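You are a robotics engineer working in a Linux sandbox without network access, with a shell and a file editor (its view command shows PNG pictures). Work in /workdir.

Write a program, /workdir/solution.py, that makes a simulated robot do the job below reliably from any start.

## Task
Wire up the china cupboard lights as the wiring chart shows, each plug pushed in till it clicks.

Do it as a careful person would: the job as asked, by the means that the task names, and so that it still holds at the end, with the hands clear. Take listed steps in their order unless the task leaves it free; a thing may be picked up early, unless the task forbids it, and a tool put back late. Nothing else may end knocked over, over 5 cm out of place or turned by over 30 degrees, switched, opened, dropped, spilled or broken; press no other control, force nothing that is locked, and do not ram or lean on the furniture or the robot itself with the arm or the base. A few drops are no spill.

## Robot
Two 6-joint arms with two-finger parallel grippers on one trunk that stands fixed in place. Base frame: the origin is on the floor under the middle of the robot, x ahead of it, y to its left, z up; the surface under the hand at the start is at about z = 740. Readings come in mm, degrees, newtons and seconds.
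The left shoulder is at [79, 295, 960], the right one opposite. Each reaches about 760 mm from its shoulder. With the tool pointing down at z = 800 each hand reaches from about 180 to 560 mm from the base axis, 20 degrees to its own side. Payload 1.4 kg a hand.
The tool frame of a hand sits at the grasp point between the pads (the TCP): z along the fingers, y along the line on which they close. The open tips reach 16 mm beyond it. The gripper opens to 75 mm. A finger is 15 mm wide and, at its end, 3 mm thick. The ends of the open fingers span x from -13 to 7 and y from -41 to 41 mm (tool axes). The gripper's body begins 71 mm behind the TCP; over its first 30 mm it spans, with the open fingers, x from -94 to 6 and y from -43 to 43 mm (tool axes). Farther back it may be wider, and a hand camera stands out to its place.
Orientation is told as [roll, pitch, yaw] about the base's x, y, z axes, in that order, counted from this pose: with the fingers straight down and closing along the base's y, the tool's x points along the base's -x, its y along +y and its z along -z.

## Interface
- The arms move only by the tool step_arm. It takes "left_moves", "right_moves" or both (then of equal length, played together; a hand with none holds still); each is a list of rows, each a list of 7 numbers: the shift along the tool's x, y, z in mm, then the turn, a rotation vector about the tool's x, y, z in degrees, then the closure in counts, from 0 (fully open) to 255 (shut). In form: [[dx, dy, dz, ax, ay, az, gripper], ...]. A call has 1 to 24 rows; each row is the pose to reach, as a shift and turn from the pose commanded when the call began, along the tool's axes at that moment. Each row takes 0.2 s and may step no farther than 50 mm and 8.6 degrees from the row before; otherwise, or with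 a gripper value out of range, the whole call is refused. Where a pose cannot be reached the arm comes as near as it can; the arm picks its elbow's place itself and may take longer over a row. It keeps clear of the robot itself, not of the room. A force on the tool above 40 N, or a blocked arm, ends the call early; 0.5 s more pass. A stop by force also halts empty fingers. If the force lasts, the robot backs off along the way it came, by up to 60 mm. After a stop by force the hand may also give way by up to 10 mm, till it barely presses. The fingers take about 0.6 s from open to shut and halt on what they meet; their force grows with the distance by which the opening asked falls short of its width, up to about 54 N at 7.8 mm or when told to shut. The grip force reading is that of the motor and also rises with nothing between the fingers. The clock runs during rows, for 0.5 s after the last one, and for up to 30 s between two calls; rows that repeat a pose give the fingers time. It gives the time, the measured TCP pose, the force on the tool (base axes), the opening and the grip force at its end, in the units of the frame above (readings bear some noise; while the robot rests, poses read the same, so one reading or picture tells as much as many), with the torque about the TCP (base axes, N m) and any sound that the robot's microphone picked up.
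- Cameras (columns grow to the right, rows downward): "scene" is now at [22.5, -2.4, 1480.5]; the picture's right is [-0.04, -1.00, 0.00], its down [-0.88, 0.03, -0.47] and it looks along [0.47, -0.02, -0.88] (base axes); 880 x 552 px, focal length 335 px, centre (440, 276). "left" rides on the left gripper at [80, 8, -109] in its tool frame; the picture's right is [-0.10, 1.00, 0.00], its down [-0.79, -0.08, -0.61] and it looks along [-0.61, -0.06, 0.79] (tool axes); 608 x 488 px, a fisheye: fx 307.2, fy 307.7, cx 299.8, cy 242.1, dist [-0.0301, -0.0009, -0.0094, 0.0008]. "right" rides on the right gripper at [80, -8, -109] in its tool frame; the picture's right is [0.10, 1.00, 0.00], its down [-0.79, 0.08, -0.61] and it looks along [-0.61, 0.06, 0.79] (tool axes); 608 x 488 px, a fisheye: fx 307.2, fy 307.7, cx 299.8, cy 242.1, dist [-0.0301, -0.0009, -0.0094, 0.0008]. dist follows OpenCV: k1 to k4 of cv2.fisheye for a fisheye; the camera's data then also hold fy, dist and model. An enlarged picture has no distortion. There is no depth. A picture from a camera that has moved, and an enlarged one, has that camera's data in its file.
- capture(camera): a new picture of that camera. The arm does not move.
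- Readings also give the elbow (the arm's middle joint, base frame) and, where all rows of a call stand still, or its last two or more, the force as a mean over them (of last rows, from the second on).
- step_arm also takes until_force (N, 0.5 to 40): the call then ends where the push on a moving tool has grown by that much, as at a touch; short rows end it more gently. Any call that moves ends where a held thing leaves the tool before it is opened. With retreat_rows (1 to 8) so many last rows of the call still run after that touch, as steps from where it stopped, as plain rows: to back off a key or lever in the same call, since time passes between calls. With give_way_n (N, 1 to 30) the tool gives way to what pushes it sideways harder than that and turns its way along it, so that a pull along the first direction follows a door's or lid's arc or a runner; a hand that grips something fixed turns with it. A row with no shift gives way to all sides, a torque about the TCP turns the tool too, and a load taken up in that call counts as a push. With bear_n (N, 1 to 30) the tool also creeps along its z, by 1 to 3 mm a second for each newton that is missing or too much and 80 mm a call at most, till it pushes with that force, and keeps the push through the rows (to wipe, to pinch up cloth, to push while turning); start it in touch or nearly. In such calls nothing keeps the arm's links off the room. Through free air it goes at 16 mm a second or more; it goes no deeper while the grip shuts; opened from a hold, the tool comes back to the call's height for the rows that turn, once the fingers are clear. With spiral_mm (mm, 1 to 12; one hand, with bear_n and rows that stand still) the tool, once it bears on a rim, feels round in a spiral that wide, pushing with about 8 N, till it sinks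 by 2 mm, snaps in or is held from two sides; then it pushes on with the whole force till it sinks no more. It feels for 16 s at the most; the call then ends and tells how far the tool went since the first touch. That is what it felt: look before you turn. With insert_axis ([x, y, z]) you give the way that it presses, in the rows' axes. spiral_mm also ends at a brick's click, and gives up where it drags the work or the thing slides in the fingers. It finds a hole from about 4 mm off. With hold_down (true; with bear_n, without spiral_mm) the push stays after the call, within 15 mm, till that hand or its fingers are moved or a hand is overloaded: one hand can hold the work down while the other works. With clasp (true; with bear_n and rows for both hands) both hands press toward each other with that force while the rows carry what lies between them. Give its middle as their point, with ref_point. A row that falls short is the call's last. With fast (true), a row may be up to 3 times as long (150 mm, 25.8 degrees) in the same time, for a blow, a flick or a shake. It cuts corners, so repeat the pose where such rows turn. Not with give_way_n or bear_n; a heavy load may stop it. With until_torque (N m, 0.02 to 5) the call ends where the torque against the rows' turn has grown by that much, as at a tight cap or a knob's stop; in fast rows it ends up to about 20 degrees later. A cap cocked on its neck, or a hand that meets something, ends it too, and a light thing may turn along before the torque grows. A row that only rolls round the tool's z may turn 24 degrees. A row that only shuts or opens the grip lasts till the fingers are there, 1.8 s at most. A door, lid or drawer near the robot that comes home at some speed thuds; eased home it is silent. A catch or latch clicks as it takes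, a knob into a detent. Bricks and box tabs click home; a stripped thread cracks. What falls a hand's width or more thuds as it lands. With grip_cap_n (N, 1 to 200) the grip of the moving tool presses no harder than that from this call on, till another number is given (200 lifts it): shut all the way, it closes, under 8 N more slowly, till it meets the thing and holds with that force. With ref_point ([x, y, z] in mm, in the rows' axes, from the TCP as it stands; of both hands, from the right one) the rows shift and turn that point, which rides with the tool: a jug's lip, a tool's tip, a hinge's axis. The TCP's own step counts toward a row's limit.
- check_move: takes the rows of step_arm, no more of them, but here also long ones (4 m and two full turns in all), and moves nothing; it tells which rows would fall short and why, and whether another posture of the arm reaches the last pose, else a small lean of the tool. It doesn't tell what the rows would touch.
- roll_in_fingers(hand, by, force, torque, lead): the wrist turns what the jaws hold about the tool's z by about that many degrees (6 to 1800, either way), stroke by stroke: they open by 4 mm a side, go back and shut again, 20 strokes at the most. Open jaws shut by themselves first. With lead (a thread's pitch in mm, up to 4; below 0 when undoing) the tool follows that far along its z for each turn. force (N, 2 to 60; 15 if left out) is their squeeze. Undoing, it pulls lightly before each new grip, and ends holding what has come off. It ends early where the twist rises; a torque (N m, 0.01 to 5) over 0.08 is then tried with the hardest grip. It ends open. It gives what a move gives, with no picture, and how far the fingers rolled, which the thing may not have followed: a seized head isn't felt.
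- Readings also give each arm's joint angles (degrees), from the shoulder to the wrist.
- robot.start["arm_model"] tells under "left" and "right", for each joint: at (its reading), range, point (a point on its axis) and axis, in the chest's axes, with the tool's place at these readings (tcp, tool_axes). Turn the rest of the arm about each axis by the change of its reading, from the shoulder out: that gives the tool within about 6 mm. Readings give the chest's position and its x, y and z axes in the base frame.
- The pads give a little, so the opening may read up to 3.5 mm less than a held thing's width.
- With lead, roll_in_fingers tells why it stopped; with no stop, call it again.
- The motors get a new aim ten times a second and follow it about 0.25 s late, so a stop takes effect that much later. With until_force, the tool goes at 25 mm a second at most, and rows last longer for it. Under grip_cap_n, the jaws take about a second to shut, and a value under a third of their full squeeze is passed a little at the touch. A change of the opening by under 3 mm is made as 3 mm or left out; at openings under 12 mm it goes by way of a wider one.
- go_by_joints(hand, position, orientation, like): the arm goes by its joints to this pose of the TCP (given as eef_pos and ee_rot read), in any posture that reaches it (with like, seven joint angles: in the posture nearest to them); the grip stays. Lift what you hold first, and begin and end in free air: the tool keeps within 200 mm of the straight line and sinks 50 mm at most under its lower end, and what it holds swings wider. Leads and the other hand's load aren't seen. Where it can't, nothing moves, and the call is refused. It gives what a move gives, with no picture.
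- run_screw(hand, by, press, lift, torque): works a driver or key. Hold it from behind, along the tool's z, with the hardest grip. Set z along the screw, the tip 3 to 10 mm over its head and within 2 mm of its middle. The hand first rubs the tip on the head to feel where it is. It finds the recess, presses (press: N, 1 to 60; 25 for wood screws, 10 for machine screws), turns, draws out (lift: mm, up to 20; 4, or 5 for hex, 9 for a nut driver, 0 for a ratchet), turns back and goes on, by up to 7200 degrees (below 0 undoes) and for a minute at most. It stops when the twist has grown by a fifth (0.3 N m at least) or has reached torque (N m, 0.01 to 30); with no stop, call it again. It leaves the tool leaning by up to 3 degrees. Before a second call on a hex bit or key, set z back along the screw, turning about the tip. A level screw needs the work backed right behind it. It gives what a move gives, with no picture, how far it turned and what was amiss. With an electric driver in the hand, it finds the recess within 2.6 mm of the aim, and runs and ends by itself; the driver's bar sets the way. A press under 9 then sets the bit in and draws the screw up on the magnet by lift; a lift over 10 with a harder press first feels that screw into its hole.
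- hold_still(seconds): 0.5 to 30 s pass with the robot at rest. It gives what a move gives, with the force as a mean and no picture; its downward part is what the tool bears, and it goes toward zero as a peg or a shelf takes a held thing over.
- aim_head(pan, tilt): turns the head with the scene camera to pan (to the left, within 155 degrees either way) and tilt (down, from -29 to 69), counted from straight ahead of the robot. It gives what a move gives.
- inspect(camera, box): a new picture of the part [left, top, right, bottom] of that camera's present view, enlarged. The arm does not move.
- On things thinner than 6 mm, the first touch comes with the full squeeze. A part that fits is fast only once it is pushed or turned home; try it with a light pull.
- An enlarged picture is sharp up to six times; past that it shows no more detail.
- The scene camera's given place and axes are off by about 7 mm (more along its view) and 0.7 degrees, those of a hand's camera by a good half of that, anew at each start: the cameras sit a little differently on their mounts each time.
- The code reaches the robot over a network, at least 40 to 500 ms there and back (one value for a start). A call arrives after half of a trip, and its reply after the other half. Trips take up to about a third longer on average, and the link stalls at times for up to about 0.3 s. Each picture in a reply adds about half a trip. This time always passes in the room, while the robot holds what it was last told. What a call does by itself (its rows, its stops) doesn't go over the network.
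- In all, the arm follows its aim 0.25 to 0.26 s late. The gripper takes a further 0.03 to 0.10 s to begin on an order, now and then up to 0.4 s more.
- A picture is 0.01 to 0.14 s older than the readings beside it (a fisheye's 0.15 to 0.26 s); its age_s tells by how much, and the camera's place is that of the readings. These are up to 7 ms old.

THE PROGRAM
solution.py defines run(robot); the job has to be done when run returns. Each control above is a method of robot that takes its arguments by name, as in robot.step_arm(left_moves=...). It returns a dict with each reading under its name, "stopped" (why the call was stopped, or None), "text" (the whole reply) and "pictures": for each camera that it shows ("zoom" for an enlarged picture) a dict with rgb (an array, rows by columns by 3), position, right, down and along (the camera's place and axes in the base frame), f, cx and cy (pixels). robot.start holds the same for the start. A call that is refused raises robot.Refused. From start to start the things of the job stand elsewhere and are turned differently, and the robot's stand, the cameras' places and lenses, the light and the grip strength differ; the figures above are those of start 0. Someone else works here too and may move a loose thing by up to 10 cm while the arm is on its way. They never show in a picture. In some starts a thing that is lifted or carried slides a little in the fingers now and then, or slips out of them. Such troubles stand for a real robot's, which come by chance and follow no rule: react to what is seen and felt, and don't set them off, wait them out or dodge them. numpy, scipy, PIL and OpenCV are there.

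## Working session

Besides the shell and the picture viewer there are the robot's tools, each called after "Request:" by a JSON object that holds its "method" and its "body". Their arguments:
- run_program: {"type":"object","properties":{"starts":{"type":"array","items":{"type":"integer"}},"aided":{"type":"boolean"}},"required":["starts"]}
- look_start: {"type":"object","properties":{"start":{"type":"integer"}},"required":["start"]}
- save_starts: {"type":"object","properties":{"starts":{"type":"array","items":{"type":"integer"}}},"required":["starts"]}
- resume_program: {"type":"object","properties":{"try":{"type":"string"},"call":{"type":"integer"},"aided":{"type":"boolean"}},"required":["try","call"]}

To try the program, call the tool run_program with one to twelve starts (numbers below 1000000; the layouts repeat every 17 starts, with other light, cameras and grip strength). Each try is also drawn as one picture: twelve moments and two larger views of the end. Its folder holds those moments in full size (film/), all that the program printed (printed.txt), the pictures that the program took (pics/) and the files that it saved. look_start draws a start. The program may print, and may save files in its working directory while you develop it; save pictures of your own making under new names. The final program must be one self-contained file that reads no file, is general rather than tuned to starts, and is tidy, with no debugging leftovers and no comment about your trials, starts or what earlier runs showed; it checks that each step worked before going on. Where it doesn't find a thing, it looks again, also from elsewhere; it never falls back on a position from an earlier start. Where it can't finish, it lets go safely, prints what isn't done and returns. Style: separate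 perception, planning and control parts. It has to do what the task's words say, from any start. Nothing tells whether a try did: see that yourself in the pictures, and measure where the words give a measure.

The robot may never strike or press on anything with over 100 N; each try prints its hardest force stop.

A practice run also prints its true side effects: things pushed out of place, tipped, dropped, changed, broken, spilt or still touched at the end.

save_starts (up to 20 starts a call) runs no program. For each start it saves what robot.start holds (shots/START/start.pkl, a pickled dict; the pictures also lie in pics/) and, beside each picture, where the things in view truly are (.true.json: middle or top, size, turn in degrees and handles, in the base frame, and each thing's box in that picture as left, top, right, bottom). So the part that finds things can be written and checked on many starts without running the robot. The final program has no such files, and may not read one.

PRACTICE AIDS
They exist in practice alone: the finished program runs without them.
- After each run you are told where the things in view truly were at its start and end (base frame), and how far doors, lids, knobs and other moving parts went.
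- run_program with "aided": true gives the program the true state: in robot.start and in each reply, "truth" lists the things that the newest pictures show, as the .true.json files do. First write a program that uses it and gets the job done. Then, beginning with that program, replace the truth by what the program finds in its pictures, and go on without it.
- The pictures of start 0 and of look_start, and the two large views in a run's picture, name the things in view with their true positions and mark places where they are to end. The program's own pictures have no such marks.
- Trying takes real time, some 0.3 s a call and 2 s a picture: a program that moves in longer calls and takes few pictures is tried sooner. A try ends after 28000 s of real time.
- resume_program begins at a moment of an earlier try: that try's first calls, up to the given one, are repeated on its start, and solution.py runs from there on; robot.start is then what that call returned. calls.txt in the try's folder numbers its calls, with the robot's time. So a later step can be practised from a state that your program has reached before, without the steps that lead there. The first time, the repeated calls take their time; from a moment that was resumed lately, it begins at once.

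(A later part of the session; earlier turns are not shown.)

```bash
cd /workdir && cat runs/023_start3/log.txt | cut -c1-220
```

```text
10 SURVEY w6[-131,364,-26 -154,320,-26] r6[-165,155,-30 -140,198,-30] w9[-66,-66,10 -73,-18,6]c b7[-65,-139,-28 -88,-182,-28]c w7[-138,-297,12 -149,-248,14]
10 LIFT left white379>85 pitch -2
16 left mount [  79.8    7.7 -108.8] [  82.4    2.6 -112.3] [  82.4    2.6 -112.3] 3
20   cord [7. 6. 0.] False
25   felt [ 1.3 -1.7 -1.7] [-2.4 -0.4  6.6]
31   widths [2.4, 2.4, 2.4, 2.4]
38 SURVEY r6[-140,198,-30 -165,155,-30]c w7[-89,104,-8 -73,-19,6] w8[-87,71,0 -66,-66,10]c b7[-64,-139,-28 -88,-182,-28]c w6[-138,-297,12 -149,-248,14]
38 LIFT right white-289>-275 pitch 0
44 right mount [  79.6   -7.5 -110. ] [  83.8  -11.2 -109.7] [  83.8  -11.2 -109.7] 3
48   cord [-5. -2.  0.] False
53   felt [ 1.5  0.3 -0.9] [-1.3  0.4  6.4]
59   widths [2.0, 2.0, 2.0, 2.0]
66 SURVEY r6[-140,198,-30 -165,155,-30]c w7[-89,104,-8 -73,-19,6] w8[-87,71,0 -66,-66,10]c b7[-65,-139,-28 -88,-182,-28]c w6[-79,-293,-2 -84,-239,6]
66 LIFT left red217>395 pitch -2
69   cord [6. 2. 0.] False
73   felt [ 1.  -1.6  2. ] [-1.   0.4  3.9]
79   widths [2.4, 2.4, 2.4, 2.4]
86 SURVEY r6[-98,422,2 -90,371,-4] w7[-109,121,2 -73,-19,6] w8[-66,-66,10 -88,71,0]c b8[-64,-139,-28 -88,-182,-28]c w6[-78,-293,-2 -83,-239,6]
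86 LIFT right blue-121>245 pitch -13
89   cord [ 0. -3.  0.] [ 0.9  1.4 -0.2  1.8]
94   felt [ 1.2 -0.3 -1.2] [-1.9 -0.2  5.3]
100   widths [2.0, 1.7, 1.7, 2.0]
107 SURVEY r6[-98,422,2 -90,371,-4] b6[-99,204,-20 -103,228,-36] w7[-109,121,2 -73,-19,8] w6[-87,71,0 -67,-78,2] w6[-79,-293,-2 -84,-239,6]
107 LIFT left blue249>245 pitch -1
110   cord [2. 2. 0.] [-3.1 -3.1 -5.1  1.6]
116   felt [ 1.2 -1.3 -3.6] [-2.1  1.4  5.9]
122   widths [2.0, 2.0, 2.0, 2.0]
129 SURVEY r6[-98,422,2 -90,371,-4] b6[-81,240,0 -92,272,2] w7[-109,121,2 -87,71,0] w7[-73,-19,8 -67,-78,2] w6[-79,-293,-2 -84,-239,6]
129 LIFT right white-55>-95 pitch 0
132   cord [1. 0. 0.] [-1.3 -3.4 -0.4  1.2]
137   felt [ 1.4  0.8 -1.3] [-1.3 -1.6  3.1]
143   widths [2.0, 2.0, 2.0, 2.0]
150 SURVEY r6[-98,422,2 -90,371,-4] b6[-81,240,0 -92,272,2] w7[-109,121,4 -87,71,0] w7[-85,-102,6 -93,-58,10] w7[-78,-293,-2 -83,-239,8]
150 MOVE left white [-109.9  121.9] (-36.0, 0) ('light A', 'A') None
153   see [1.2 0.2] 0.93 [ 3.5  4.1 -0.6  0.6]
153   opening 30 clutter 0.0
155   down [-0.6  0.7 -0.2] [-1.   0.2  3.2]
157   state [ 16.   -0.5 -12.1   3.1   0.8] 0.71 11.9
161   state [ 15.9  -0.5 -12.1   3.1   0.8] 0.66 11.9
161   tip [-22.9  -2.1  -0.5] [ 0.  -0.3] [-2.3 -2.4 -0.2  0.2]
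164   state [ 18.3  -0.5 -13.    4.6   0.7] 0.72 11.9
164   tip [-0.4 -0.7 -2.1] [-0.4  1.8] [-0.   0.  -0.5  0.2]
167   state [ 17.3  -0.5 -12.6   4.    0.9] 0.68 11.9
167   tip [-3.3 -0.3  0.5] [-0.1 -0.2] [ 0.2 -0.3 -0.4  0.2]
171   state [ 16.4  -0.5 -12.3   3.5   0.8] 0.69 11.9
171   tip [ 5.6 -0.4  3.4] [0.2 0.1] [-1.7  0.5 -0.2  0.2]
171   PUSH ('light A', 'A') left roll 0 most 24 force 5 False
176   state [ 17.   -0.5 -12.5   3.9   0.8] 0.63 11.9
176   tip [-9.6  3.4 -4.5] [ 0.2 -1.3] [3.  1.5 0.2 0.2]
179   state [ 16.5  -0.5 -12.3   3.5   0.8] 0.66 11.9
179   tip [-8.1 -0.2 -0.5] [ 0.1 -0.5] [-0.5 -0.6 -0.   0.2]
182   state [ 17.2  -0.5 -12.6   3.9   0.8] 0.66 11.9
182   tip [-3.2 -2.2  3.9] [0.2 0.7] [-0.5 -0.4 -0.1  0.2]
185   state [ 15.6  -0.5 -11.9   3.    0.8] 0.63 11.9
185   tip [-5.4 -1.6  3.1] [-0.1 -0.4] [-0.1 -0.7  0.1  0.2]
188   state [ 17.   -0.5 -12.5   3.9   0.9] 0.68 11.9
188   tip [-4.3 -0.8  0.3] [-0.2  0.6] [-0.6 -0.3 -0.1  0.2]
192   state [ 17.   -0.5 -12.5   3.9   0.8] 0.69 11.9
192   tip [ 6.3 -0.   2.1] [-0.1  1.9] [-1.4  0.6 -0.1  0.2]
192   PUSH ('light A', 'A') left roll 0 most 24 force 5 False
197   state [ 16.9  -0.5 -12.5   3.9   0.8] 0.73 11.9
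197   tip [-10.2   4.5  -6.7] [-0.3 -0. ] [2.8 1.4 0.5 0.2]
200   state [ 16.8  -0.5 -12.5   4.    0.8] 0.65 11.9
200   tip [-9.1  0.8 -1.7] [0.1 0.1] [ 0.   0.1 -0.4  0.2]
203   state [ 17.   -0.5 -12.5   3.9   0.8] 0.68 11.9
203   tip [-2.5 -4.1  7.4] [0.1 0.7] [-0.9 -1.5 -0.1  0.2]
206   state [ 16.2  -0.5 -12.2   3.5   0.8] 0.67 11.9
206   tip [-10.    0.   -2.6] [-0.2 -0.5] [-0.   0.1  0.3  0.2]
209   state [ 16.6  -0.5 -12.3   3.7   0.9] 0.64 11.9
209   tip [-5.2 -1.8  2.1] [-0.1  0.1] [-0.3 -0.3 -0.2  0.2]
212   state [ 18.3  -0.5 -13.    4.8   0.7] 0.66 11.9
212   tip [-2.4 -0.   1. ] [-0.2  1.2] [-0.2 -0.5  0.   0.2]
216   state [ 17.1  -0.5 -12.5   4.    0.8] 0.67 11.9
216   tip [ 6.3 -0.4  2.7] [0.2 1.7] [-1.3  0.7 -0.   0.2]
216   PUSH ('light A', 'A') left roll 0 most 24 force 5 False
219 SETBACK the plug did not click in
222   down [-0.5  0.1 -1. ] [-0.1 -0.6  0.9]
229 SURVEY r6[-98,422,2 -90,371,-4] b9[-81,240,0 -92,272,2]cc w7[-83,76,-30 -81,164,0] w7[-85,-102,4 -93,-58,10] w6[-78,-293,-2 -84,-239,6]
229 LIFT left white143>85 pitch 0
232   cord [1. 2. 0.] [-0.2 -2.5 -1.3  1.3]
238   felt [-0.1 -1.9 -2.6] [-2.1  0.4  4. ]
244   widths [1.7, 1.7, 1.7, 1.7]
251 SURVEY r6[-98,422,2 -90,371,-4] b6[-81,240,0 -92,272,2] w6[-81,56,-10 -97,90,-10] w7[-85,-102,6 -93,-58,10] w6[-78,-293,-2 -83,-239,6]
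251 MOVE left white [-97.2  91. ] (-36.0, 0) ('light A', 'A') None
254   see [ 1.3 -0. ] 0.91 [ 2.2  1.3 -0.2  0.5]
254   opening 30 clutter 0.0
256   down [-0.7  0.4  0.2] [ 0.6 -0.5  0.4]
258   state [ 13.8  -0.4 -11.4   2.1   0.7] 0.73 11.9
262   state [ 16.8  -0.5 -12.6   4.    0.8] 0.66 11.9
262   tip [-18.1  -1.3   0.3] [-0.1  1.8] [-0.2 -0.7  0.4  0.2]
265   state [ 16.6  -0.5 -12.5   3.8   0.8] 0.7 11.9
265   tip [-1.7 -0.2 -1.3] [0.2 0.4] [-0.4 -0.2 -0.3  0.2]
268   state [ 16.6  -0.5 -12.5   3.9   0.8] 0.67 11.9
268   tip [-2.7  0.5 -1.2] [-0.1 -0.1] [0.2 0.  0.  0.2]
271   state [ 16.7  -0.5 -12.5   3.9   0.8] 0.69 11.9
271   tip [-2.7  0.6 -0.8] [-0.1 -0.1] [0.7 0.7 0.1 0.2]
275   state [ 16.2  -0.5 -12.4   3.6   0.8] 0.68 11.9
275   tip [ 5.4 -1.3  4.5] [0.2 0.8] [-2.3 -0.1 -0.5  0.2]
275   PUSH ('light A', 'A') left roll 0 most 24 force 5 False
280   state [ 16.6  -0.5 -12.5   3.7   0.8] 0.66 11.9
280   tip [-10.2   2.3  -3.4] [-0.1 -0.8] [2.8 1.4 0.1 0.2]
283   state [ 16.3  -0.5 -12.4   3.7   0.8] 0.71 11.9
283   tip [-8.   0.1 -0.9] [-0.1 -0.3] [-0.6 -0.5  0.2  0.2]
286   state [ 16.2  -0.5 -12.4   3.5   0.8] 0.69 11.9
286   tip [-4.  -3.   3.3] [-0.2  0.2] [-0.5 -1.1 -0.1  0.2]
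289   state [ 16.1  -0.5 -12.3   3.5   0.8] 0.66 11.9
289   tip [-3.7 -1.9  3.2] [0.1 0.3] [-0.2  0.1  0.   0.2]
292   state [ 16.2  -0.5 -12.4   3.6   0.8] 0.67 11.9
292   tip [-5.  -0.5  0.2] [0.1 0.3] [-0.1 -0.5 -0.1  0.2]
296   state [ 16.3  -0.5 -12.4   3.6   0.8] 0.69 11.9
296   tip [6.3 0.8 0.9] [0.2 1.2] [-1.3  0.7 -0.3  0.2]
301   PUSH ('light A', 'A') left roll 0 most 24 force 17 True 9:4/8.4 11:4/9.4 13:10/9.4 15:11/10.6 17:11/13.4
304   state [ 16.9  -0.5 -12.9   1.3   0.9] 0.68 11.9
304   tip [15.3  0.  -1.5] [ 0.2 -0.7] [ 1.5 -0.6 -0.2  0.2]
311 SURVEY r6[-98,422,2 -90,371,-4] b5[-81,240,0 -92,272,2] w12[lA -77,60,-36] w7[-85,-102,4 -93,-58,10] w6[-78,-293,-2 -84,-239,6]
311 MOVE right white [-77.6  60.3] (-36.0, 0) ('splitter', 'A') None
314   see [ 0.5 -0.5] 0.93 [ 0.1 -1.7  2.1  0.7]
314   opening 30 clutter 0.0
316   down [ 0.  -0.2 -0.4] [-1.1 -1.2  2.3]
318   state [  8.9   0.2 -10.    1.1   0.5] 0.85 11.9
322   state [ 8.8  0.1 -9.9  1.2  0.5] 0.72 11.9
322   tip [-19.8   4.5   1.7] [-0.1 -0.6] [0.8 3.9 0.3 0.3]
325   state [ 8.7  0.1 -9.9  0.9  0.6] 0.83 11.9
325   tip [-4.   1.8  1.7] [0.3 0. ] [-0.   0.3  0.3  0.2]
328   state [ 8.8  0.1 -9.9  1.   0.5] 0.84 11.9
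328   tip [-3.9 -0.3 -1.4] [ 0. -0.] [0.2 0.2 0.  0.2]
331   state [  9.    0.2 -10.    1.1   0.5] 0.81 11.9
331   tip [-2.9 -0.1 -0.6] [0.  0.1] [ 0.1 -0.2 -0.1  0.2]
335   state [  8.9   0.2 -10.    1.1   0.5] 0.83 11.9
335   tip [2.7 0.1 0.2] [-0.2  0.2] [-1.5  1.  -0.7  0.2]
339   PUSH ('splitter', 'A') right roll 0 most 25 force 15 True 9:8/3.5 11:8/3.9 13:10/5.3 15:9/7.8
342   state [ 8.9  0.2 -9.9  0.9  0.6] 0.85 11.9
342   tip [9.3 0.1 0.2] [-0.2 -0.1] [ 1.4 -1.1  1.1  0.2]
349 SURVEY r6[-98,422,2 -90,371,-4] b6[-81,240,0 -92,272,2] w7[-85,-102,6 -93,-58,10] w6[-79,-293,-2 -84,-239,6]
349 MOVE left blue [-92.9 272.7] (-36.0, 0) ('dimmer', 'OUT') None
352   see [1.  0.2] 0.96 [0.1 1.  0.8 0.6]
352   opening 30 clutter 0.0
354   down [-1.9  0.7 -0.8] [ 0.5  0.2 -0.3]
356   state [ 24.4  -0.6 -14.6   6.9   0.6] 0.77 11.9
360   down [-0.3  0.1 -0.7] [-0.6  0.   0.5]
362   state [ -1.7  -0.5 -10.4  -7.    0.7] 0.89 11.9
366   down [-1.1  1.1 -1.3] [-1.4  0.4  1.1]
368   state [ 25.   -0.6 -14.8   6.5   0.5] 0.78 11.9
372   state [ 24.4  -0.5 -14.5   5.9   0.6] 0.75 11.9
372   tip [-21.7  -2.6   0.6] [ 0.1 -1. ] [-0.8 -2.  -0.3  0.3]
375   state [ 25.3  -0.6 -14.8   6.7   0.5] 0.78 11.9
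375   tip [-3.7  0.6 -2.2] [-0.1  0.6] [-0.1 -0.4  0.   0.3]
378   state [ 24.7  -0.5 -14.6   6.3   0.7] 0.76 11.9
378   tip [-0.6 -0.5  1. ] [0.  0.3] [0.1 0.1 0.  0.3]
382   state [ 24.6  -0.6 -14.6   6.    0.6] 0.79 11.9
382   tip [12.  -2.5  7.6] [0.2 2.3] [-1.2 -0.  -0.3  0.2]
382   PUSH ('dimmer', 'OUT') left roll 0 most 21 force 5 False
387   state [ 24.9  -0.6 -14.7   6.3   0.6] 0.8 11.9
387   tip [-10.4   2.7  -4.2] [-0.  -0.4] [1.9 1.8 0.3 0.3]
390   state [ 25.2  -0.6 -14.8   6.6   0.5] 0.79 11.9
390   tip [-7.1  0.4 -0.8] [-0.1  0.3] [ 0.  -0.3 -0.1  0.3]
393   state [ 24.1  -0.5 -14.4   5.7   0.7] 0.76 11.9
393   tip [-3.1 -2.   3.6] [ 0.2 -0.4] [-0.4 -0.4  0.   0.3]
396   state [ 24.8  -0.5 -14.6   6.5   0.5] 0.79 11.9
396   tip [-3.5 -0.   0.8] [0.3 0.7] [0.4 0.6 0.  0.3]
400   state [ 23.9  -0.5 -14.3   5.7   0.7] 0.77 11.9
400   tip [11.3 -4.   9.3] [0.3 2.7] [-2.  -1.4 -0.2  0.2]
400   PUSH ('dimmer', 'OUT') left roll 0 most 21 force 5 False
405   state [ 25.2  -0.6 -14.8   6.4   0.5] 0.76 11.9
405   tip [-11.2   1.2  -3.9] [-0.1  0.2] [2.3 1.4 0.3 0.3]
408   state [ 24.2  -0.5 -14.4   6.    0.9] 0.75 11.9
408   tip [-6.2 -2.3  3.4] [0.3 0.2] [-1.4 -1.2 -0.3  0.3]
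411   state [ 25.8  -0.5 -15.    7.    0.7] 0.78 11.9
411   tip [-4.4 -1.3  0.7] [-0.3  0.9] [ 0.4 -0.8  0.5  0.3]
414   state [ 24.9  -0.6 -14.6   6.4   0.5] 0.76 11.9
414   tip [-4.   0.4 -0.7] [-0.2 -0.5] [-0.4  0.3 -0.5  0.3]
418   state [ 24.9  -0.6 -14.7   6.1   0.5] 0.78 11.9
418   tip [12.2 -1.6  6.4] [0.1 1.4] [-1.1  0.3 -0.2  0.2]
418   PUSH ('dimmer', 'OUT') left roll 0 most 21 force 5 False
421 SETBACK the plug did not click in
424   down [-1.2  0.7  0.4] [-0.5  0.7  0.1]
431 SURVEY r6[-98,422,2 -90,371,-4] b6[-79,240,2 -81,262,-4] w7[-85,-102,6 -93,-58,10] w6[-78,-293,-2 -83,-239,6]
431 MOVE right blue [-81.2 262.9] (-36.0, 0) ('dimmer', 'OUT') None
434   see [1.  0.1] 0.95 [ 0.9 -1.6 -3.1  0.5]
434   opening 21 clutter 0.0
436   down [ 0.2 -0.1  0.4] [0.3 0.4 1.4]
438   state [ 8.2  0.1 -9.8  0.2  0.5] 0.81 11.9
442   state [  9.    0.2 -10.    0.3   0.5] 0.69 11.9
442   tip [-21.2  -0.2   0.7] [ 0.  -0.1] [-1.3  1.  -0.2  0.3]
445   state [  9.1   0.1 -10.1   0.3   0.3] 0.76 11.9
445   tip [-2.2  3.1  2. ] [-0.1  0.1] [-0.4  0.2  0.2  0.3]
448   state [ 8.5  0.1 -9.9  0.   0.6] 0.83 11.9
448   tip [-6.6 -2.4 -8.1] [ 0.2 -0.9] [-0.1 -0.2 -0.6  0.3]
451   state [  8.9   0.2 -10.    0.4   0.9] 0.77 11.9
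451   tip [-6.  -2.7 -0.7] [0.3 0.2] [ 2.1 -2.2  0.1  0.3]
454   state [  9.4   0.2 -10.2   0.4   0.5] 0.83 11.9
454   tip [-2.8  1.3  6.4] [-0.3  0.7] [-0.   0.3  0.3  0.3]
457   state [  9.2   0.2 -10.1   0.4   0.5] 0.81 11.9
457   tip [-5.6 -0.7  1.2] [-0.3  0.3] [0.3 0.  0.3 0.3]
460   state [  9.5   0.1 -10.2   0.7   0.1] 0.76 11.9
460   tip [-5.   1.7  1.2] [-0.4  0.2] [-0.5  0.8  0.3  0.3]
464   state [  9.1   0.2 -10.1   0.4   0.3] 0.75 11.9
464   tip [0.8 2.8 1.1] [0. 0.] [-3.4  3.  -0.5  0.2]
464   PUSH ('dimmer', 'OUT') right roll 10 most 33 force 5 False
469   state [  8.8   0.2 -10.    0.2   0.5] 0.82 11.9
469   tip [-12.   -2.5  -8.5] [ 0.2 -0.9] [ 3.8 -4.  -0.4  0.3]
472   state [  9.2   0.2 -10.1   0.8   0.4] 0.71 11.9
472   tip [-9.8  0.4 -0.7] [-0.   0.3] [-0.1  0.   0.1  0.3]
475   state [  9.2   0.2 -10.1   0.4   0.5] 0.82 11.9
475   tip [-4.4  6.9 11.2] [0.3 0.8] [-1.6  2.   1.   0.3]
478   state [  9.4   0.2 -10.2   0.6   0.5] 0.74 11.9
478   tip [-9.7 -1.6 -3.5] [ 0.1 -0.3] [-0.2 -0.1 -0.7  0.3]
481   state [  9.1   0.2 -10.1   0.4   0.5] 0.83 11.9
481   tip [-4.9  1.   3.4] [-0.1 -0.1] [0.  0.3 0.6 0.3]
484   state [  9.5   0.2 -10.2   0.8   0.4] 0.71 11.9
484   tip [-4.1 -0.2  0.2] [-0.4  0.2] [-0.  -0.1 -0.   0.3]
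488   state [  9.3   0.2 -10.2   0.6   0.5] 0.83 11.9
488   tip [ 4.6  0.2 -0.1] [-0.3  0.7] [-2.1  1.9 -0.5  0.2]
491   PUSH ('dimmer', 'OUT') right roll 10 most 33 force 13 True 9:8/4.6 11:9/5.9 13:11/9.7
494   state [  9.4   0.2 -10.2   0.7   0.6] 0.82 11.9
494   tip [10.4  0.2 -0.1] [-0.1  0.5] [ 2.2 -2.4  1.   0.2]
501 SURVEY r6[-98,422,2 -90,371,-4] b11[dOUT -78,239,6] w7[-85,-102,6 -93,-58,10] w6[-79,-293,-2 -84,-239,6]
501 MOVE right blue [-78.3 239.4] (-36.0, 0) ('splitter', 'IN') None
504   see [1.2 0.5] 0.94 [ 1.3 -0.1  0.9  0.6]
504   opening 30 clutter 0.0
506   down [-0.  -1.   0.6] [-1.  -1.8  2.4]
508   state [  9.6   0.2 -10.4   0.7   0.5] 0.82 11.9
512   state [ 10.    0.2 -10.5   0.5   0.4] 0.73 11.9
512   tip [-18.7   0.6   1.1] [-0.1 -0.3] [1.  0.4 1.1 0.3]
515   state [  9.4   0.1 -10.3   0.2   0.4] 0.75 11.9
515   tip [-4.5  3.1  1.5] [ 0.1 -0.1] [-0.6  0.6 -0.2  0.2]
518   state [  9.4   0.2 -10.3   0.1   0.7] 0.82 11.9
518   tip [-2.3  0.8  2. ] [0.3 0. ] [-0.1  0.1 -0.   0.2]
521   state [  9.5   0.2 -10.3   0.3   0.7] 0.79 11.9
521   tip [-2.7 -0.7  0. ] [0.  0.2] [ 0.2 -0.1 -0.1  0.2]
525   state [  9.6   0.2 -10.3   0.3   0.7] 0.81 11.9
525   tip [ 3.5  0.2 -0. ] [-0.3  0.7] [-1.6  1.5 -0.5  0.2]
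530   PUSH ('splitter', 'IN') right roll 0 most 27 force 17 True 9:10/3.4 11:10/3.8 13:11/4.5 15:10/6.8 17:12/8.6
533   state [  9.4   0.2 -10.2   0.2   0.8] 0.78 11.9
533   tip [9.9 0.2 0.1] [-0.2  0.4] [ 1.8 -1.9  1.   0.2]
540 SURVEY r6[-98,422,2 -90,371,-4] w7[-85,-102,6 -93,-58,10] w6[-79,-293,-2 -84,-239,6]
540 MOVE left red [-98.9 422.1] (-36.0, 0) ('supply', 'OUT') None
543   see [1.  0.6] 0.96 [ 0.1 -0.6 -0.1  0.8]
543   opening 30 clutter 0.0
545   down [-1.8 -0.6 -1. ] [0.4 0.4 1. ]
547   state [ 16.7  -0.4 -11.9   2.9   1.4] 0.79 11.9
551   state [ 17.6  -0.5 -12.2   3.8   0.7] 0.75 11.9
551   tip [-20.6  -0.9  -0.1] [-0.5  0.6] [-0.  -0.4  0.2  0.5]
554   state [ 18.5  -0.5 -12.6   4.4   0.7] 0.78 11.9
554   tip [-0.3 -1.9 -1.7] [-0.3  0.8] [-0.5 -1.3 -0.1  0.5]
557   state [ 18.   -0.5 -12.4   4.    0.8] 0.79 11.9
557   tip [-4.5 -0.4 -3.5] [-0.1 -0.8] [ 0.2 -0.2  0.   0.6]
560   state [ 18.4  -0.5 -12.5   4.3   0.8] 0.78 11.9
560   tip [-3.5 -0.  -0.3] [-0.   0.1] [-0.1  0.9  0.   0.6]
564   state [ 17.9  -0.5 -12.3   4.3   0.8] 0.78 11.9
564   tip [ 6.6 -1.   7.5] [0.  1.8] [-1.7 -0.  -0.5  0.5]
564   PUSH ('supply', 'OUT') left roll 0 most 20 force 5 False
569   state [ 17.8  -0.5 -12.3   4.    0.8] 0.77 11.9
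569   tip [-10.    1.4   0.4] [ 0.  -0.4] [2.1 0.4 0.4 0.6]
572   state [ 17.8  -0.5 -12.3   4.1   0.8] 0.77 11.9
572   tip [-4.5  0.9  3.7] [0.1 0.4] [-0.5  0.7  0.4  0.5]
575   state [ 18.4  -0.5 -12.6   4.4   0.8] 0.79 11.9
575   tip [-2.7  0.5  1. ] [0.  0.9] [ 0.2  0.3 -0.1  0.5]
579   state [ 17.8  -0.5 -12.3   4.2   0.8] 0.76 11.9
579   tip [ 6.5 -0.2  3.3] [0.3 1.9] [-1.7 -1.2 -0.4  0.5]
579   PUSH ('supply', 'OUT') left roll 0 most 20 force 5 False
584   state [ 18.4  -0.5 -12.5   4.3   0.7] 0.8 11.9
584   tip [-10.8   0.9  -4.5] [0.2 0.3] [2.1 1.  0.1 0.5]
587   state [ 18.9  -0.5 -12.7   4.6   0.7] 0.78 11.9
587   tip [-5.2 -0.7  2.1] [0.2 0.6] [-0.5  0.2  0.2  0.6]
590   state [ 18.1  -0.5 -12.4   4.2   0.8] 0.77 11.9
590   tip [-4.7 -2.4  0.6] [-0.1 -0.2] [ 0.1 -1.8  0.   0.6]
593   state [ 18.5  -0.5 -12.6   4.4   0.7] 0.78 11.9
593   tip [-3.7 -1.2 -1.2] [-0.1 -0.1] [-0.1 -0.3 -0.1  0.6]
596   state [ 18.5  -0.5 -12.6   4.5   0.7] 0.78 11.9
596   tip [-3.1 -0.7 -0.8] [-0.4  0. ] [ 0.1  0.  -0.   0.6]
600   state [ 18.   -0.5 -12.3   4.4   0.8] 0.78 11.9
600   tip [6.6 0.  5.8] [-0.2  1.5] [-1.6 -0.   0.1  0.5]
600   PUSH ('supply', 'OUT') left roll 0 most 20 force 5 False
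603 SETBACK the plug did not click in
606   down [-1.2  0.6  0.1] [ 0.2  0.8 -1. ]
613 SURVEY r5[-82,403,-4 -87,370,-2] w7[-85,-102,6 -93,-58,10] w6[-79,-293,-2 -83,-239,6]
613 MOVE left red [-82.2 403. ] (-36.0, 0) ('supply', 'OUT') None
616   see [1.  0.1] 0.96 [0.6 0.4 0.  0.6]
616   opening 30 clutter 0.0
618   down [-0.8  0.5 -0.3] [-0.1 -0.5  1.8]
620   state [ 8.6 -0.4 -9.8 -0.3  0.4] 0.85 11.9
624   state [  9.8  -0.4 -10.2   0.6   0.5] 0.86 11.9
624   tip [-20.1  -3.3  -0.5] [-0.4  0.3] [ 0.1 -0.3  0.3  0.6]
627   state [ 10.   -0.4 -10.3   0.8   0.5] 0.88 11.9
627   tip [-2.8 -0.3 -0.1] [0.  0.8] [-0.6 -1.2  0.3  0.5]
631   state [  9.5  -0.4 -10.    0.7   0.6] 0.88 11.9
631   tip [2.2 0.2 0.5] [-0.1  0.8] [-1.6  0.1 -0.3  0.4]
639   STOP stopped in row 4 (left hand): the arm was blocked; the commanded pose is now the measured one
639   PUSH ('supply', 'OUT') left roll 0 most 21 force 23 False 9:8/2.0 11:8/2.5 13:12/3.4 15:13/4.0 17:15/4.6 19:16/4.7 21:18/5.2 23:-1/-1.9
648   state [ 9.4 -0.4 -9.8  3.6  0.5] 0.9 11.9
648   tip [-4.   2.   0.3] [0.9 4.7] [ 1.7  0.4 -0.   0.5]
651   state [ 9.  -0.4 -9.7  3.3  0.4] 0.88 11.9
651   tip [-2.3  0.2  0.9] [0.2 0.3] [-0.6 -0.4  0.   0.5]
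655   state [ 9.1 -0.4 -9.7  3.4  0.4] 0.82 11.9
655   tip [1.9 0.2 0.5] [-0.1  0.4] [-1.4  0.2 -0.1  0.4]
663   STOP stopped in row 4 (left hand): the arm was blocked; the commanded pose is now the measured one
663   PUSH ('supply', 'OUT') left roll 0 most 20 force 23 False 9:10/1.7 11:10/1.6 13:12/2.9 15:14/3.2 17:13/3.4 19:18/3.8 21:19/4.5 23:-0/-2.6
671   state [  9.6  -0.4 -10.    2.7   0.5] 0.91 11.9
671   tip [-12.6  -0.2  -6.1] [-0.2 -1.4] [ 2.3  0.3 -0.1  0.5]
674   state [ 9.4 -0.4 -9.9  2.7  0.5] 0.91 11.9
674   tip [-7.6 -0.3 -0.6] [-0.  -0.3] [-0.6 -0.5  0.2  0.5]
677   state [ 9.  -0.4 -9.7  2.6  0.5] 0.89 11.9
677   tip [-2.  -0.4  4.1] [-0.   0.7] [-0.  -0.1  0.1  0.5]
680   state [ 9.4 -0.4 -9.9  2.8  0.5] 0.9 11.9
680   tip [-1.6  0.3  3.8] [0.  0.9] [0.3 0.7 0.2 0.5]
683   state [ 9.3 -0.4 -9.8  2.6  0.5] 0.88 11.9
683   tip [-4.7  0.6 -0. ] [0. 0.] [-0.1 -0.4 -0.2  0.5]
687   state [ 9.2 -0.4 -9.8  2.7  0.5] 0.85 11.9
687   tip [1.9 0.2 0.5] [0.1 0.4] [-1.8 -0.2 -0.5  0.4]
695   STOP stopped in row 4 (left hand): the arm was blocked; the commanded pose is now the measured one
695   PUSH ('supply', 'OUT') left roll 0 most 20 force 23 False 9:6/1.2 11:9/2.0 13:10/2.5 15:12/3.1 17:18/3.4 19:15/3.7 21:17/4.2 23:0/-2.2
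700 SETBACK the plug did not click in
703   down [-0.5  0.1 -0.7] [-2.5  0.4  2.4]
710 SURVEY r6[-82,400,-2 -80,368,2] w7[-85,-102,6 -93,-58,10] w6[-78,-293,-2 -84,-239,6]
710 MOVE left red [-82.8 400.3] (-36.0, 12) ('supply', 'OUT') None
713   see [0.9 0.5] 0.96 [0.3 1.2 0.4 0.8]
713   opening 35 clutter 0.0
715   down [ 0.5  1.  -0.2] [-0.5 -0.1  1.8]
717   state [ 7.3 -0.3 -9.7 -0.1  1.1] 0.94 11.9
721   state [ 7.4 -0.4 -9.6  0.3  0.5] 0.92 11.9
721   tip [-13.   -2.6   1.1] [-0.   1.6] [ 0.1 -1.5  0.1  0.5]
724   state [ 7.2 -0.4 -9.5  0.3  0.4] 0.9 11.9
724   tip [-2.8 -0.4 -0. ] [0.1 0.4] [-0.1 -0.5 -0.2  0.5]
728   state [ 6.9 -0.4 -9.4  0.2  0.5] 0.91 11.9
728   tip [0.9 0.2 0.7] [-0.3  0.3] [-1.6 -0.1 -0.6  0.4]
736   STOP stopped in row 4 (left hand): the arm was blocked; the commanded pose is now the measured one
736   PUSH ('supply', 'OUT') left roll 0 most 21 force 23 False 9:11/1.0 11:8/1.5 13:10/2.1 15:13/2.2 17:14/3.0 19:16/3.2 21:17/3.7 23:1/-3.4
744   state [ 7.5 -0.4 -9.6  0.5  0.4] 0.91 11.9
744   tip [-13.3   0.7  -6.4] [-0.3 -0.7] [2.1 0.5 0.3 0.5]
747   state [ 7.5 -0.4 -9.6  0.7  0.5] 0.89 11.9
747   tip [-5.5  1.8  0.6] [0.2 0.6] [-0.4  0.8  0.4  0.5]
750   state [ 6.9 -0.4 -9.4  0.4  0.4] 0.92 11.9
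750   tip [-1.6  1.2  5.3] [0.2 0.5] [ 0.1  0.4 -0.1  0.5]
753   state [ 7.2 -0.4 -9.5  0.6  0.5] 0.89 11.9
753   tip [-4.9  0.2  0.7] [0.1 0.1] [-0.   0.2  0.   0.5]
757   state [ 6.7 -0.4 -9.3  0.4  0.4] 0.9 11.9
757   tip [0.  0.2 0.8] [0.  0.2] [-1.7 -1.3 -0.3  0.4]
765   STOP stopped in row 4 (left hand): the arm was blocked; the commanded pose is now the measured one
765   PUSH ('supply', 'OUT') left roll 0 most 21 force 23 False 9:6/0.9 11:8/0.9 13:14/1.9 15:11/2.0 17:14/2.7 19:19/3.4 21:19/3.3 23:-0/-3.0
772   state [ 7.4 -0.4 -9.6  0.1  0.4] 0.91 11.9
772   tip [-15.6  -2.3  -6.8] [-0.3 -1.2] [2.1 0.6 0.4 0.5]
775   state [ 7.  -0.4 -9.5  0.1  0.5] 0.9 11.9
775   tip [-8.7 -1.8 -0.4] [-0.   0.1] [-0.8 -1.   0.   0.5]
778   state [ 6.8 -0.4 -9.4  0.1  0.5] 0.92 11.9
778   tip [-1.  -1.3  6. ] [-0.1  1. ] [ 0.1 -0.7  0.2  0.5]
781   state [ 7.  -0.4 -9.5  0.   0.5] 0.83 11.9
781   tip [-5.   0.9  1.6] [ 0. -0.] [0.3 0.2 0.2 0.5]
784   state [ 7.1 -0.4 -9.5  0.2  0.4] 0.91 11.9
784   tip [-5.9  1.  -2. ] [-0.1 -0.3] [-0.1  0.4 -0.3  0.5]
787   state [ 7.  -0.4 -9.5  0.1  0.5] 0.9 11.9
787   tip [-4.   0.6 -0.9] [ 0.1 -0.1] [-0.2  0.1  0.1  0.5]
791   state [ 7.  -0.4 -9.5  0.3  0.4] 0.91 11.9
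791   tip [0.9 0.2 0.7] [0.1 0.1] [-1.5 -0.2 -0.6  0.4]
799   STOP stopped in row 4 (left hand): the arm was blocked; the commanded pose is now the measured one
799   PUSH ('supply', 'OUT') left roll 0 most 21 force 23 False 9:7/0.2 11:11/1.6 13:13/1.8 15:12/2.0 17:14/2.3 19:16/2.8 21:19/3.1 23:-0/-3.4
805 SETBACK the plug did not click in
808   down [-0.8  0.3 -0.1] [0.  0.2 1.2]
815 SURVEY r6[-76,367,6 -84,400,0] w7[-85,-102,6 -93,-58,10] w6[-78,-293,-2 -84,-239,6]
815 MOVE left red [-84.4 400.7] (-36.0, -12) ('supply', 'OUT') None
818   see [0.6 0.2] 0.95 [ 1.   0.4 -0.1  0.6]
818   opening 35 clutter 0.0
820   down [0.3 0.  0. ] [ 0.  -1.   0.6]
822   state [ 9.3 -0.4 -9.9  0.5 -0.2] 0.85 12.2
826   state [ 10.9  -0.4 -10.4   1.6   0.5] 0.87 11.9
826   tip [-13.8  -0.8   2. ] [0.8 2.4] [-0.5 -1.   0.2  0.6]
829   state [ 10.4  -0.4 -10.2   1.5   0.5] 0.85 11.9
829   tip [-0.9  0.5 -0.6] [0.4 0.7] [-0.3 -0.2  0.3  0.5]
833   state [ 10.   -0.4 -10.    1.3   0.5] 0.84 11.9
833   tip [2.1 0.2 0.4] [0.2 0.6] [-1.3  0.3 -0.4  0.4]
841   STOP stopped in row 4 (left hand): the arm was blocked; the commanded pose is now the measured one
841   PUSH ('supply', 'OUT') left roll 0 most 20 force 23 False 9:6/2.7 11:6/3.1 13:9/3.4 15:12/4.1 17:14/4.6 19:14/4.7 21:16/5.0 23:-0/-1.2
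848   state [ 10.3  -0.4 -10.2  -0.2   0.5] 0.82 11.9
848   tip [-12.5  -0.1  -6.2] [ 0.3 -2.3] [1.8 0.2 0.1 0.5]
851   state [ 9.5 -0.4 -9.9 -0.5  0.5] 0.82 11.9
851   tip [-7.3  0.4  1.5] [0. 0.] [-0.2 -0.1  0.5  0.5]
854   state [ 10.1  -0.4 -10.1  -0.1   0.6] 0.84 11.9
854   tip [-1.9 -0.1  5. ] [0.1 1.1] [-0.3  0.  -0.   0.5]
857   state [ 9.6 -0.4 -9.9 -0.5  0.5] 0.82 11.9
857   tip [-4.8  0.2  1.2] [-0.1 -0.1] [ 0.3  0.3 -0.3  0.5]
860   state [ 9.7 -0.4 -9.9 -0.4  0.5] 0.82 11.9
860   tip [-5.7  0.3 -2.2] [-0.  -0.5] [-0.2 -0.5  0.   0.5]
863   state [  9.9  -0.4 -10.   -0.2   0.5] 0.82 11.9
863   tip [-4.2  0.2 -1.6] [ 0.  -0.2] [0.  0.9 0.1 0.5]
866   state [ 9.6 -0.4 -9.9 -0.3  0.5] 0.81 11.9
866   tip [-4.4 -0.6 -1.5] [-0.2 -0.2] [-0.2 -0.7  0.   0.5]
870   state [ 9.5 -0.4 -9.8 -0.3  0.6] 0.82 11.9
870   tip [1.8 0.2 0.5] [0.  0.1] [-1.4 -0.1 -0.6  0.5]
878   STOP stopped in row 4 (left hand): the arm was blocked; the commanded pose is now the measured one
878   PUSH ('supply', 'OUT') left roll 0 most 21 force 23 False 9:6/1.2 11:6/1.6 13:10/1.9 15:12/3.1 17:14/3.6 19:18/4.2 21:22/4.3 23:-0/-2.1
885   state [ 9.5 -0.4 -9.9 -1.9  0.5] 0.82 11.9
885   tip [-12.5   1.3  -5.3] [ 0.3 -2.3] [2.2 1.3 0.4 0.5]
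888   state [ 9.6 -0.4 -9.9 -1.6  0.6] 0.81 11.9
888   tip [-3.7  1.   3.3] [0.1 0.7] [-0.4  0.2  0.4  0.5]
891   state [  9.7  -0.4 -10.   -1.5   0.6] 0.82 11.9
891   tip [-3.6 -0.4  3.4] [-0.   0.7] [ 0.3  0.2 -0.   0.5]
894   state [ 9.4 -0.4 -9.9 -1.9  0.5] 0.81 11.9
894   tip [-4.3 -0.4  0.9] [-0.1 -0.2] [-0.2 -0.4 -0.1  0.5]
898   state [ 9.5 -0.4 -9.9 -1.6  0.6] 0.81 11.9
898   tip [1.4 0.2 0.5] [-0.   0.2] [-1.7 -0.  -0.4  0.5]
906   PUSH ('supply', 'OUT') left roll 0 most 21 force 23 False 9:7/1.6 11:9/1.6 13:11/2.7 15:11/2.9 17:14/3.6 19:16/3.6 21:21/3.8 23:19/4.5
912 SETBACK the plug did not click in
915   down [-0.   0.3  0.2] [0.7 0.2 0.4]
922 SURVEY r6[-82,399,-2 -76,367,4] w7[-85,-102,4 -93,-58,10] w6[-78,-293,-2 -83,-239,6]
922 END 4 setbacks 6 lifts 7 moves 11
```

```bash
cd /workdir && grep -h -A2 PUSH runs/023_start15/log.txt runs/023_start9/log.txt | cut -c1-200; grep -h SETBACK runs/023_start9/log.txt; grep -H PUSH runs/0{1[5-9],2[0-2]}_*/log.txt | cut -c1-180 | head -60
```

```text
176   PUSH ('light A', 'A') left roll 0 most 30 force 17 True 9:8/1.1 11:9/1.4 13:12/2.1 15:12/2.5 17:15/6.5
179   state [ 6.2 -0.1 -9.5  0.5 -0.1] 0.88 11.2
179   tip [7.8 0.2 0.6] [-0.1  0.6] [2.8 1.5 0.4 0.2]
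--
215   PUSH ('splitter', 'A') right roll 0 most 23 force 17 True 9:7/1.8 11:7/2.5 13:9/3.1 15:12/3.3 17:12/6.7
218   state [  8.3   0.2 -10.2  -0.6  -0.1] 0.87 11.2
218   tip [9.1 0.1 0.2] [ 0.3 -0.8] [ 1.5 -0.3  0.9  0.2]
--
249   PUSH ('dimmer', 'OUT') left roll 0 most 26 force 19 True 9:7/2.0 11:9/3.2 13:11/3.5 15:11/4.0 17:13/4.8 19:16/8.5
252   state [  9.   -0.3 -10.1  -1.5  -0.1] 0.81 11.2
252   tip [9.6 0.1 0. ] [-0.2 -1.2] [1.4 0.2 0.8 0.2]
--
286   PUSH ('splitter', 'IN') left roll 0 most 33 force 5 False
291   state [ 11.3  -0.3 -10.7   1.1   0. ] 0.79 11.2
291   tip [-11.6   0.2  -0.1] [ 0.1 -0.2] [3.8 2.7 0.1 0.3]
--
311   PUSH ('splitter', 'IN') left roll 0 most 33 force 21 True 9:8/4.6 11:8/5.2 13:13/5.7 15:13/6.5 17:10/7.1 19:15/7.7 21:15/11.6
314   state [ 10.6  -0.3 -10.8  -2.3   0.1] 0.8 11.2
314   tip [10.4  0.1 -0.3] [ 0.1 -2.8] [ 2.   0.9 -0.8  0.2]
--
346   PUSH ('supply', 'OUT') left roll 0 most 22 force 15 True 9:7/4.2 11:10/5.1 13:8/5.8 15:10/9.0
349   state [ 11.2  -0.3 -10.5   0.2  -0.1] 0.71 11.2
349   tip [10.3  0.   0.2] [-0.4 -1.4] [ 1.5 -0.   0.8  0.5]
--
378   PUSH ('dimmer', 'IN') left roll 0 most 24 force 15 True 9:6/0.9 11:10/2.5 13:12/3.4 15:13/6.9
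381   state [ 7.7 -0.2 -9.8 -3.7 -0.1] 0.75 11.2
381   tip [8.1 0.2 0.2] [-0.5 -3.6] [1.5 0.3 0.4 0.3]
--
415   PUSH ('splitter', 'B') right roll 0 most 23 force 19 True 9:5/2.0 11:10/3.0 13:9/3.1 15:11/3.6 17:10/5.9 19:13/7.4
418   state [ 6.2  0.1 -9.7 -2.6 -0. ] 0.88 11.2
418   tip [8.4 0.1 0.2] [ 0.1 -1.7] [ 1.5 -0.5  0.9  0.2]
--
448   PUSH ('light B', 'B') right roll 0 most 22 force 17 True 9:9/2.8 11:8/2.8 13:13/3.6 15:12/4.0 17:11/6.5
451   state [ 8.2  0.2 -9.9 -2.9  0.1] 0.83 11.2
451   tip [9.1 0.1 0. ] [-0.1 -2.3] [1.3 0.7 0.8 0.2]
--
486   PUSH ('light C', 'C') right roll 0 most 25 force 27 True 9:8/0.7 11:11/1.4 13:12/1.8 15:13/2.0 17:15/2.3 19:17/2.9 21:19/3.0 23:17/3.5 25:22/3.8 27:25/7.6
489   state [ 6.7  0.2 -9.8 -2.4 -0. ] 0.87 11.2
489   tip [ 8.9  0.3 -0. ] [-0.2 -1.9] [1.5 0.8 0.8 0.7]
--
522   PUSH ('splitter', 'C') right roll 0 most 22 force 23 True 9:9/1.0 11:11/1.3 13:12/1.6 15:15/2.1 17:15/2.2 19:17/2.9 21:19/3.2 23:18/6.7
525   state [ 6.3  0.2 -9.7 -3.4 -0. ] 0.84 11.2
525   tip [8.5 0.1 0.1] [ 0.2 -2.2] [ 1.6 -0.2  0.8  0.2]
--
162   PUSH ('light A', 'A') left roll 0 most 25 force 25 True 9:5/1.0 11:10/1.6 13:12/1.9 15:13/2.2 17:15/2.2 19:16/2.9 21:19/3.4 23:20/3.7 25:17/7.1
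165   state [ 7.  -0.  -9.4  2.  -0.1] 0.91 11.7
165   tip [8.2 0.2 0.6] [-0.   2.3] [1.5 0.6 0.5 0.2]
--
201   PUSH ('splitter', 'A') left roll 0 most 30 force 23 True 9:5/1.5 11:9/2.3 13:12/2.7 15:14/3.3 17:17/3.8 19:13/4.5 21:18/5.0 23:15/8.8
204   state [ 8.  -0.1 -9.7  2.2 -0.3] 0.91 11.2
204   tip [8.6 0.1 0.5] [0.  2.1] [1.6 1.  0.9 0.2]
--
237   PUSH ('dimmer', 'OUT') left roll 0 most 23 force 23 True 9:7/2.4 11:9/3.3 13:10/3.7 15:13/4.3 17:17/4.8 19:15/4.8 21:16/5.1 23:17/9.0
240   state [ 10.6  -0.2 -10.8   1.7  -0. ] 0.85 11.2
240   tip [10.6  0.1 -0.1] [0.5 1.3] [1.6 1.  0.6 0.2]
--
270   PUSH ('splitter', 'IN') left roll 0 most 28 force 15 True 9:8/5.3 11:10/6.0 13:9/8.9 15:15/10.4
273   state [ 11.5  -0.3 -11.    0.7  -0.1] 0.83 11.2
273   tip [11.6 -0.  -0.3] [0.  0.6] [2.1 1.3 1.6 0.2]
--
318   PUSH ('supply', 'OUT') left roll 0 most 22 force 17 True 9:7/3.9 11:10/4.4 13:7/4.9 15:10/6.4 17:12/9.2
321   state [ 11.   -0.2 -10.5   1.2  -0.1] 0.79 11.2
321   tip [10.3  0.   0.3] [-0.2 -0.1] [ 1.2 -0.7  0.8  0.4]
--
354   PUSH ('dimmer', 'IN') left roll 0 most 22 force 23 True 9:6/1.9 11:8/2.5 13:9/3.2 15:13/4.0 17:18/4.0 19:16/4.5 21:14/5.0 23:21/8.9
357   state [  9.4  -0.2 -10.5  -0.4  -0.2] 0.87 11.2
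357   tip [9.9 0.1 0. ] [-0.  -0.1] [1.5 0.2 0.9 0.3]
--
397   PUSH ('splitter', 'B') right roll 0 most 25 force 5 False
402   state [  8.1   0.2 -10.2  -3.4   0.2] 0.87 11.2
402   tip [-9.7  0.9 -0.6] [-0.  -3.8] [ 2.1 -3.3  0.7  0.3]
--
409   PUSH ('splitter', 'B') right roll 0 most 26 force 5 False
414   state [  8.3   0.1 -10.6  -6.1  -0.6] 0.82 11.2
414   tip [-9.9 -1.1 -3.8] [-0.5 -2.6] [ 2.5 -3.3  0.6  0.3]
--
444   PUSH ('splitter', 'B') right roll 0 most 26 force 23 True 9:6/0.9 11:10/2.1 13:8/2.4 15:14/3.0 17:14/3.0 19:16/3.4 21:17/3.9 23:18/7.7
447   state [  7.6   0.2 -10.5  -7.4   0.1] 0.83 11.2
447   tip [8.8 0.  0.1] [ 0.3 -1.5] [ 1.  -1.   1.3  0.2]
--
485   PUSH ('light B', 'B') right roll 0 most 22 force 21 True 9:7/1.2 11:10/2.0 13:10/2.9 15:13/3.2 17:16/3.8 19:16/4.9 21:16/7.4
488   state [ 8.3  0.2 -9.9 -0.1 -0.1] 0.87 11.2
488   tip [9.1 0.  0.1] [ 0.  -0.7] [ 1.4 -0.8  1.5  0.2]
--
550   PUSH ('light C', 'C') right roll 0 most 23 force 19 True 9:9/2.7 11:9/2.6 13:11/3.0 15:10/3.0 17:16/5.3 19:17/7.0
553   state [ 7.2  0.2 -9.5  0.9 -0. ] 0.92 11.2
553   tip [ 7.8 -0.7  0.7] [-0.5  1.1] [ 0.1 -0.1  1.9  0.6]
--
588   PUSH ('splitter', 'C') right roll 0 most 24 force 21 True 9:7/0.9 11:11/2.2 13:10/2.5 15:13/2.4 17:12/3.2 19:14/3.6 21:15/6.4
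591   state [ 6.5  0.2 -9.7 -0.3  0.1] 0.92 11.2
591   tip [8.6 0.1 0.3] [0.  0.4] [ 1.2 -1.3  0.8  0.2]
513 SETBACK the plug is not seen between the fingersgrep: runs/01[5-9]_*/log.txt: No such file or directory
```

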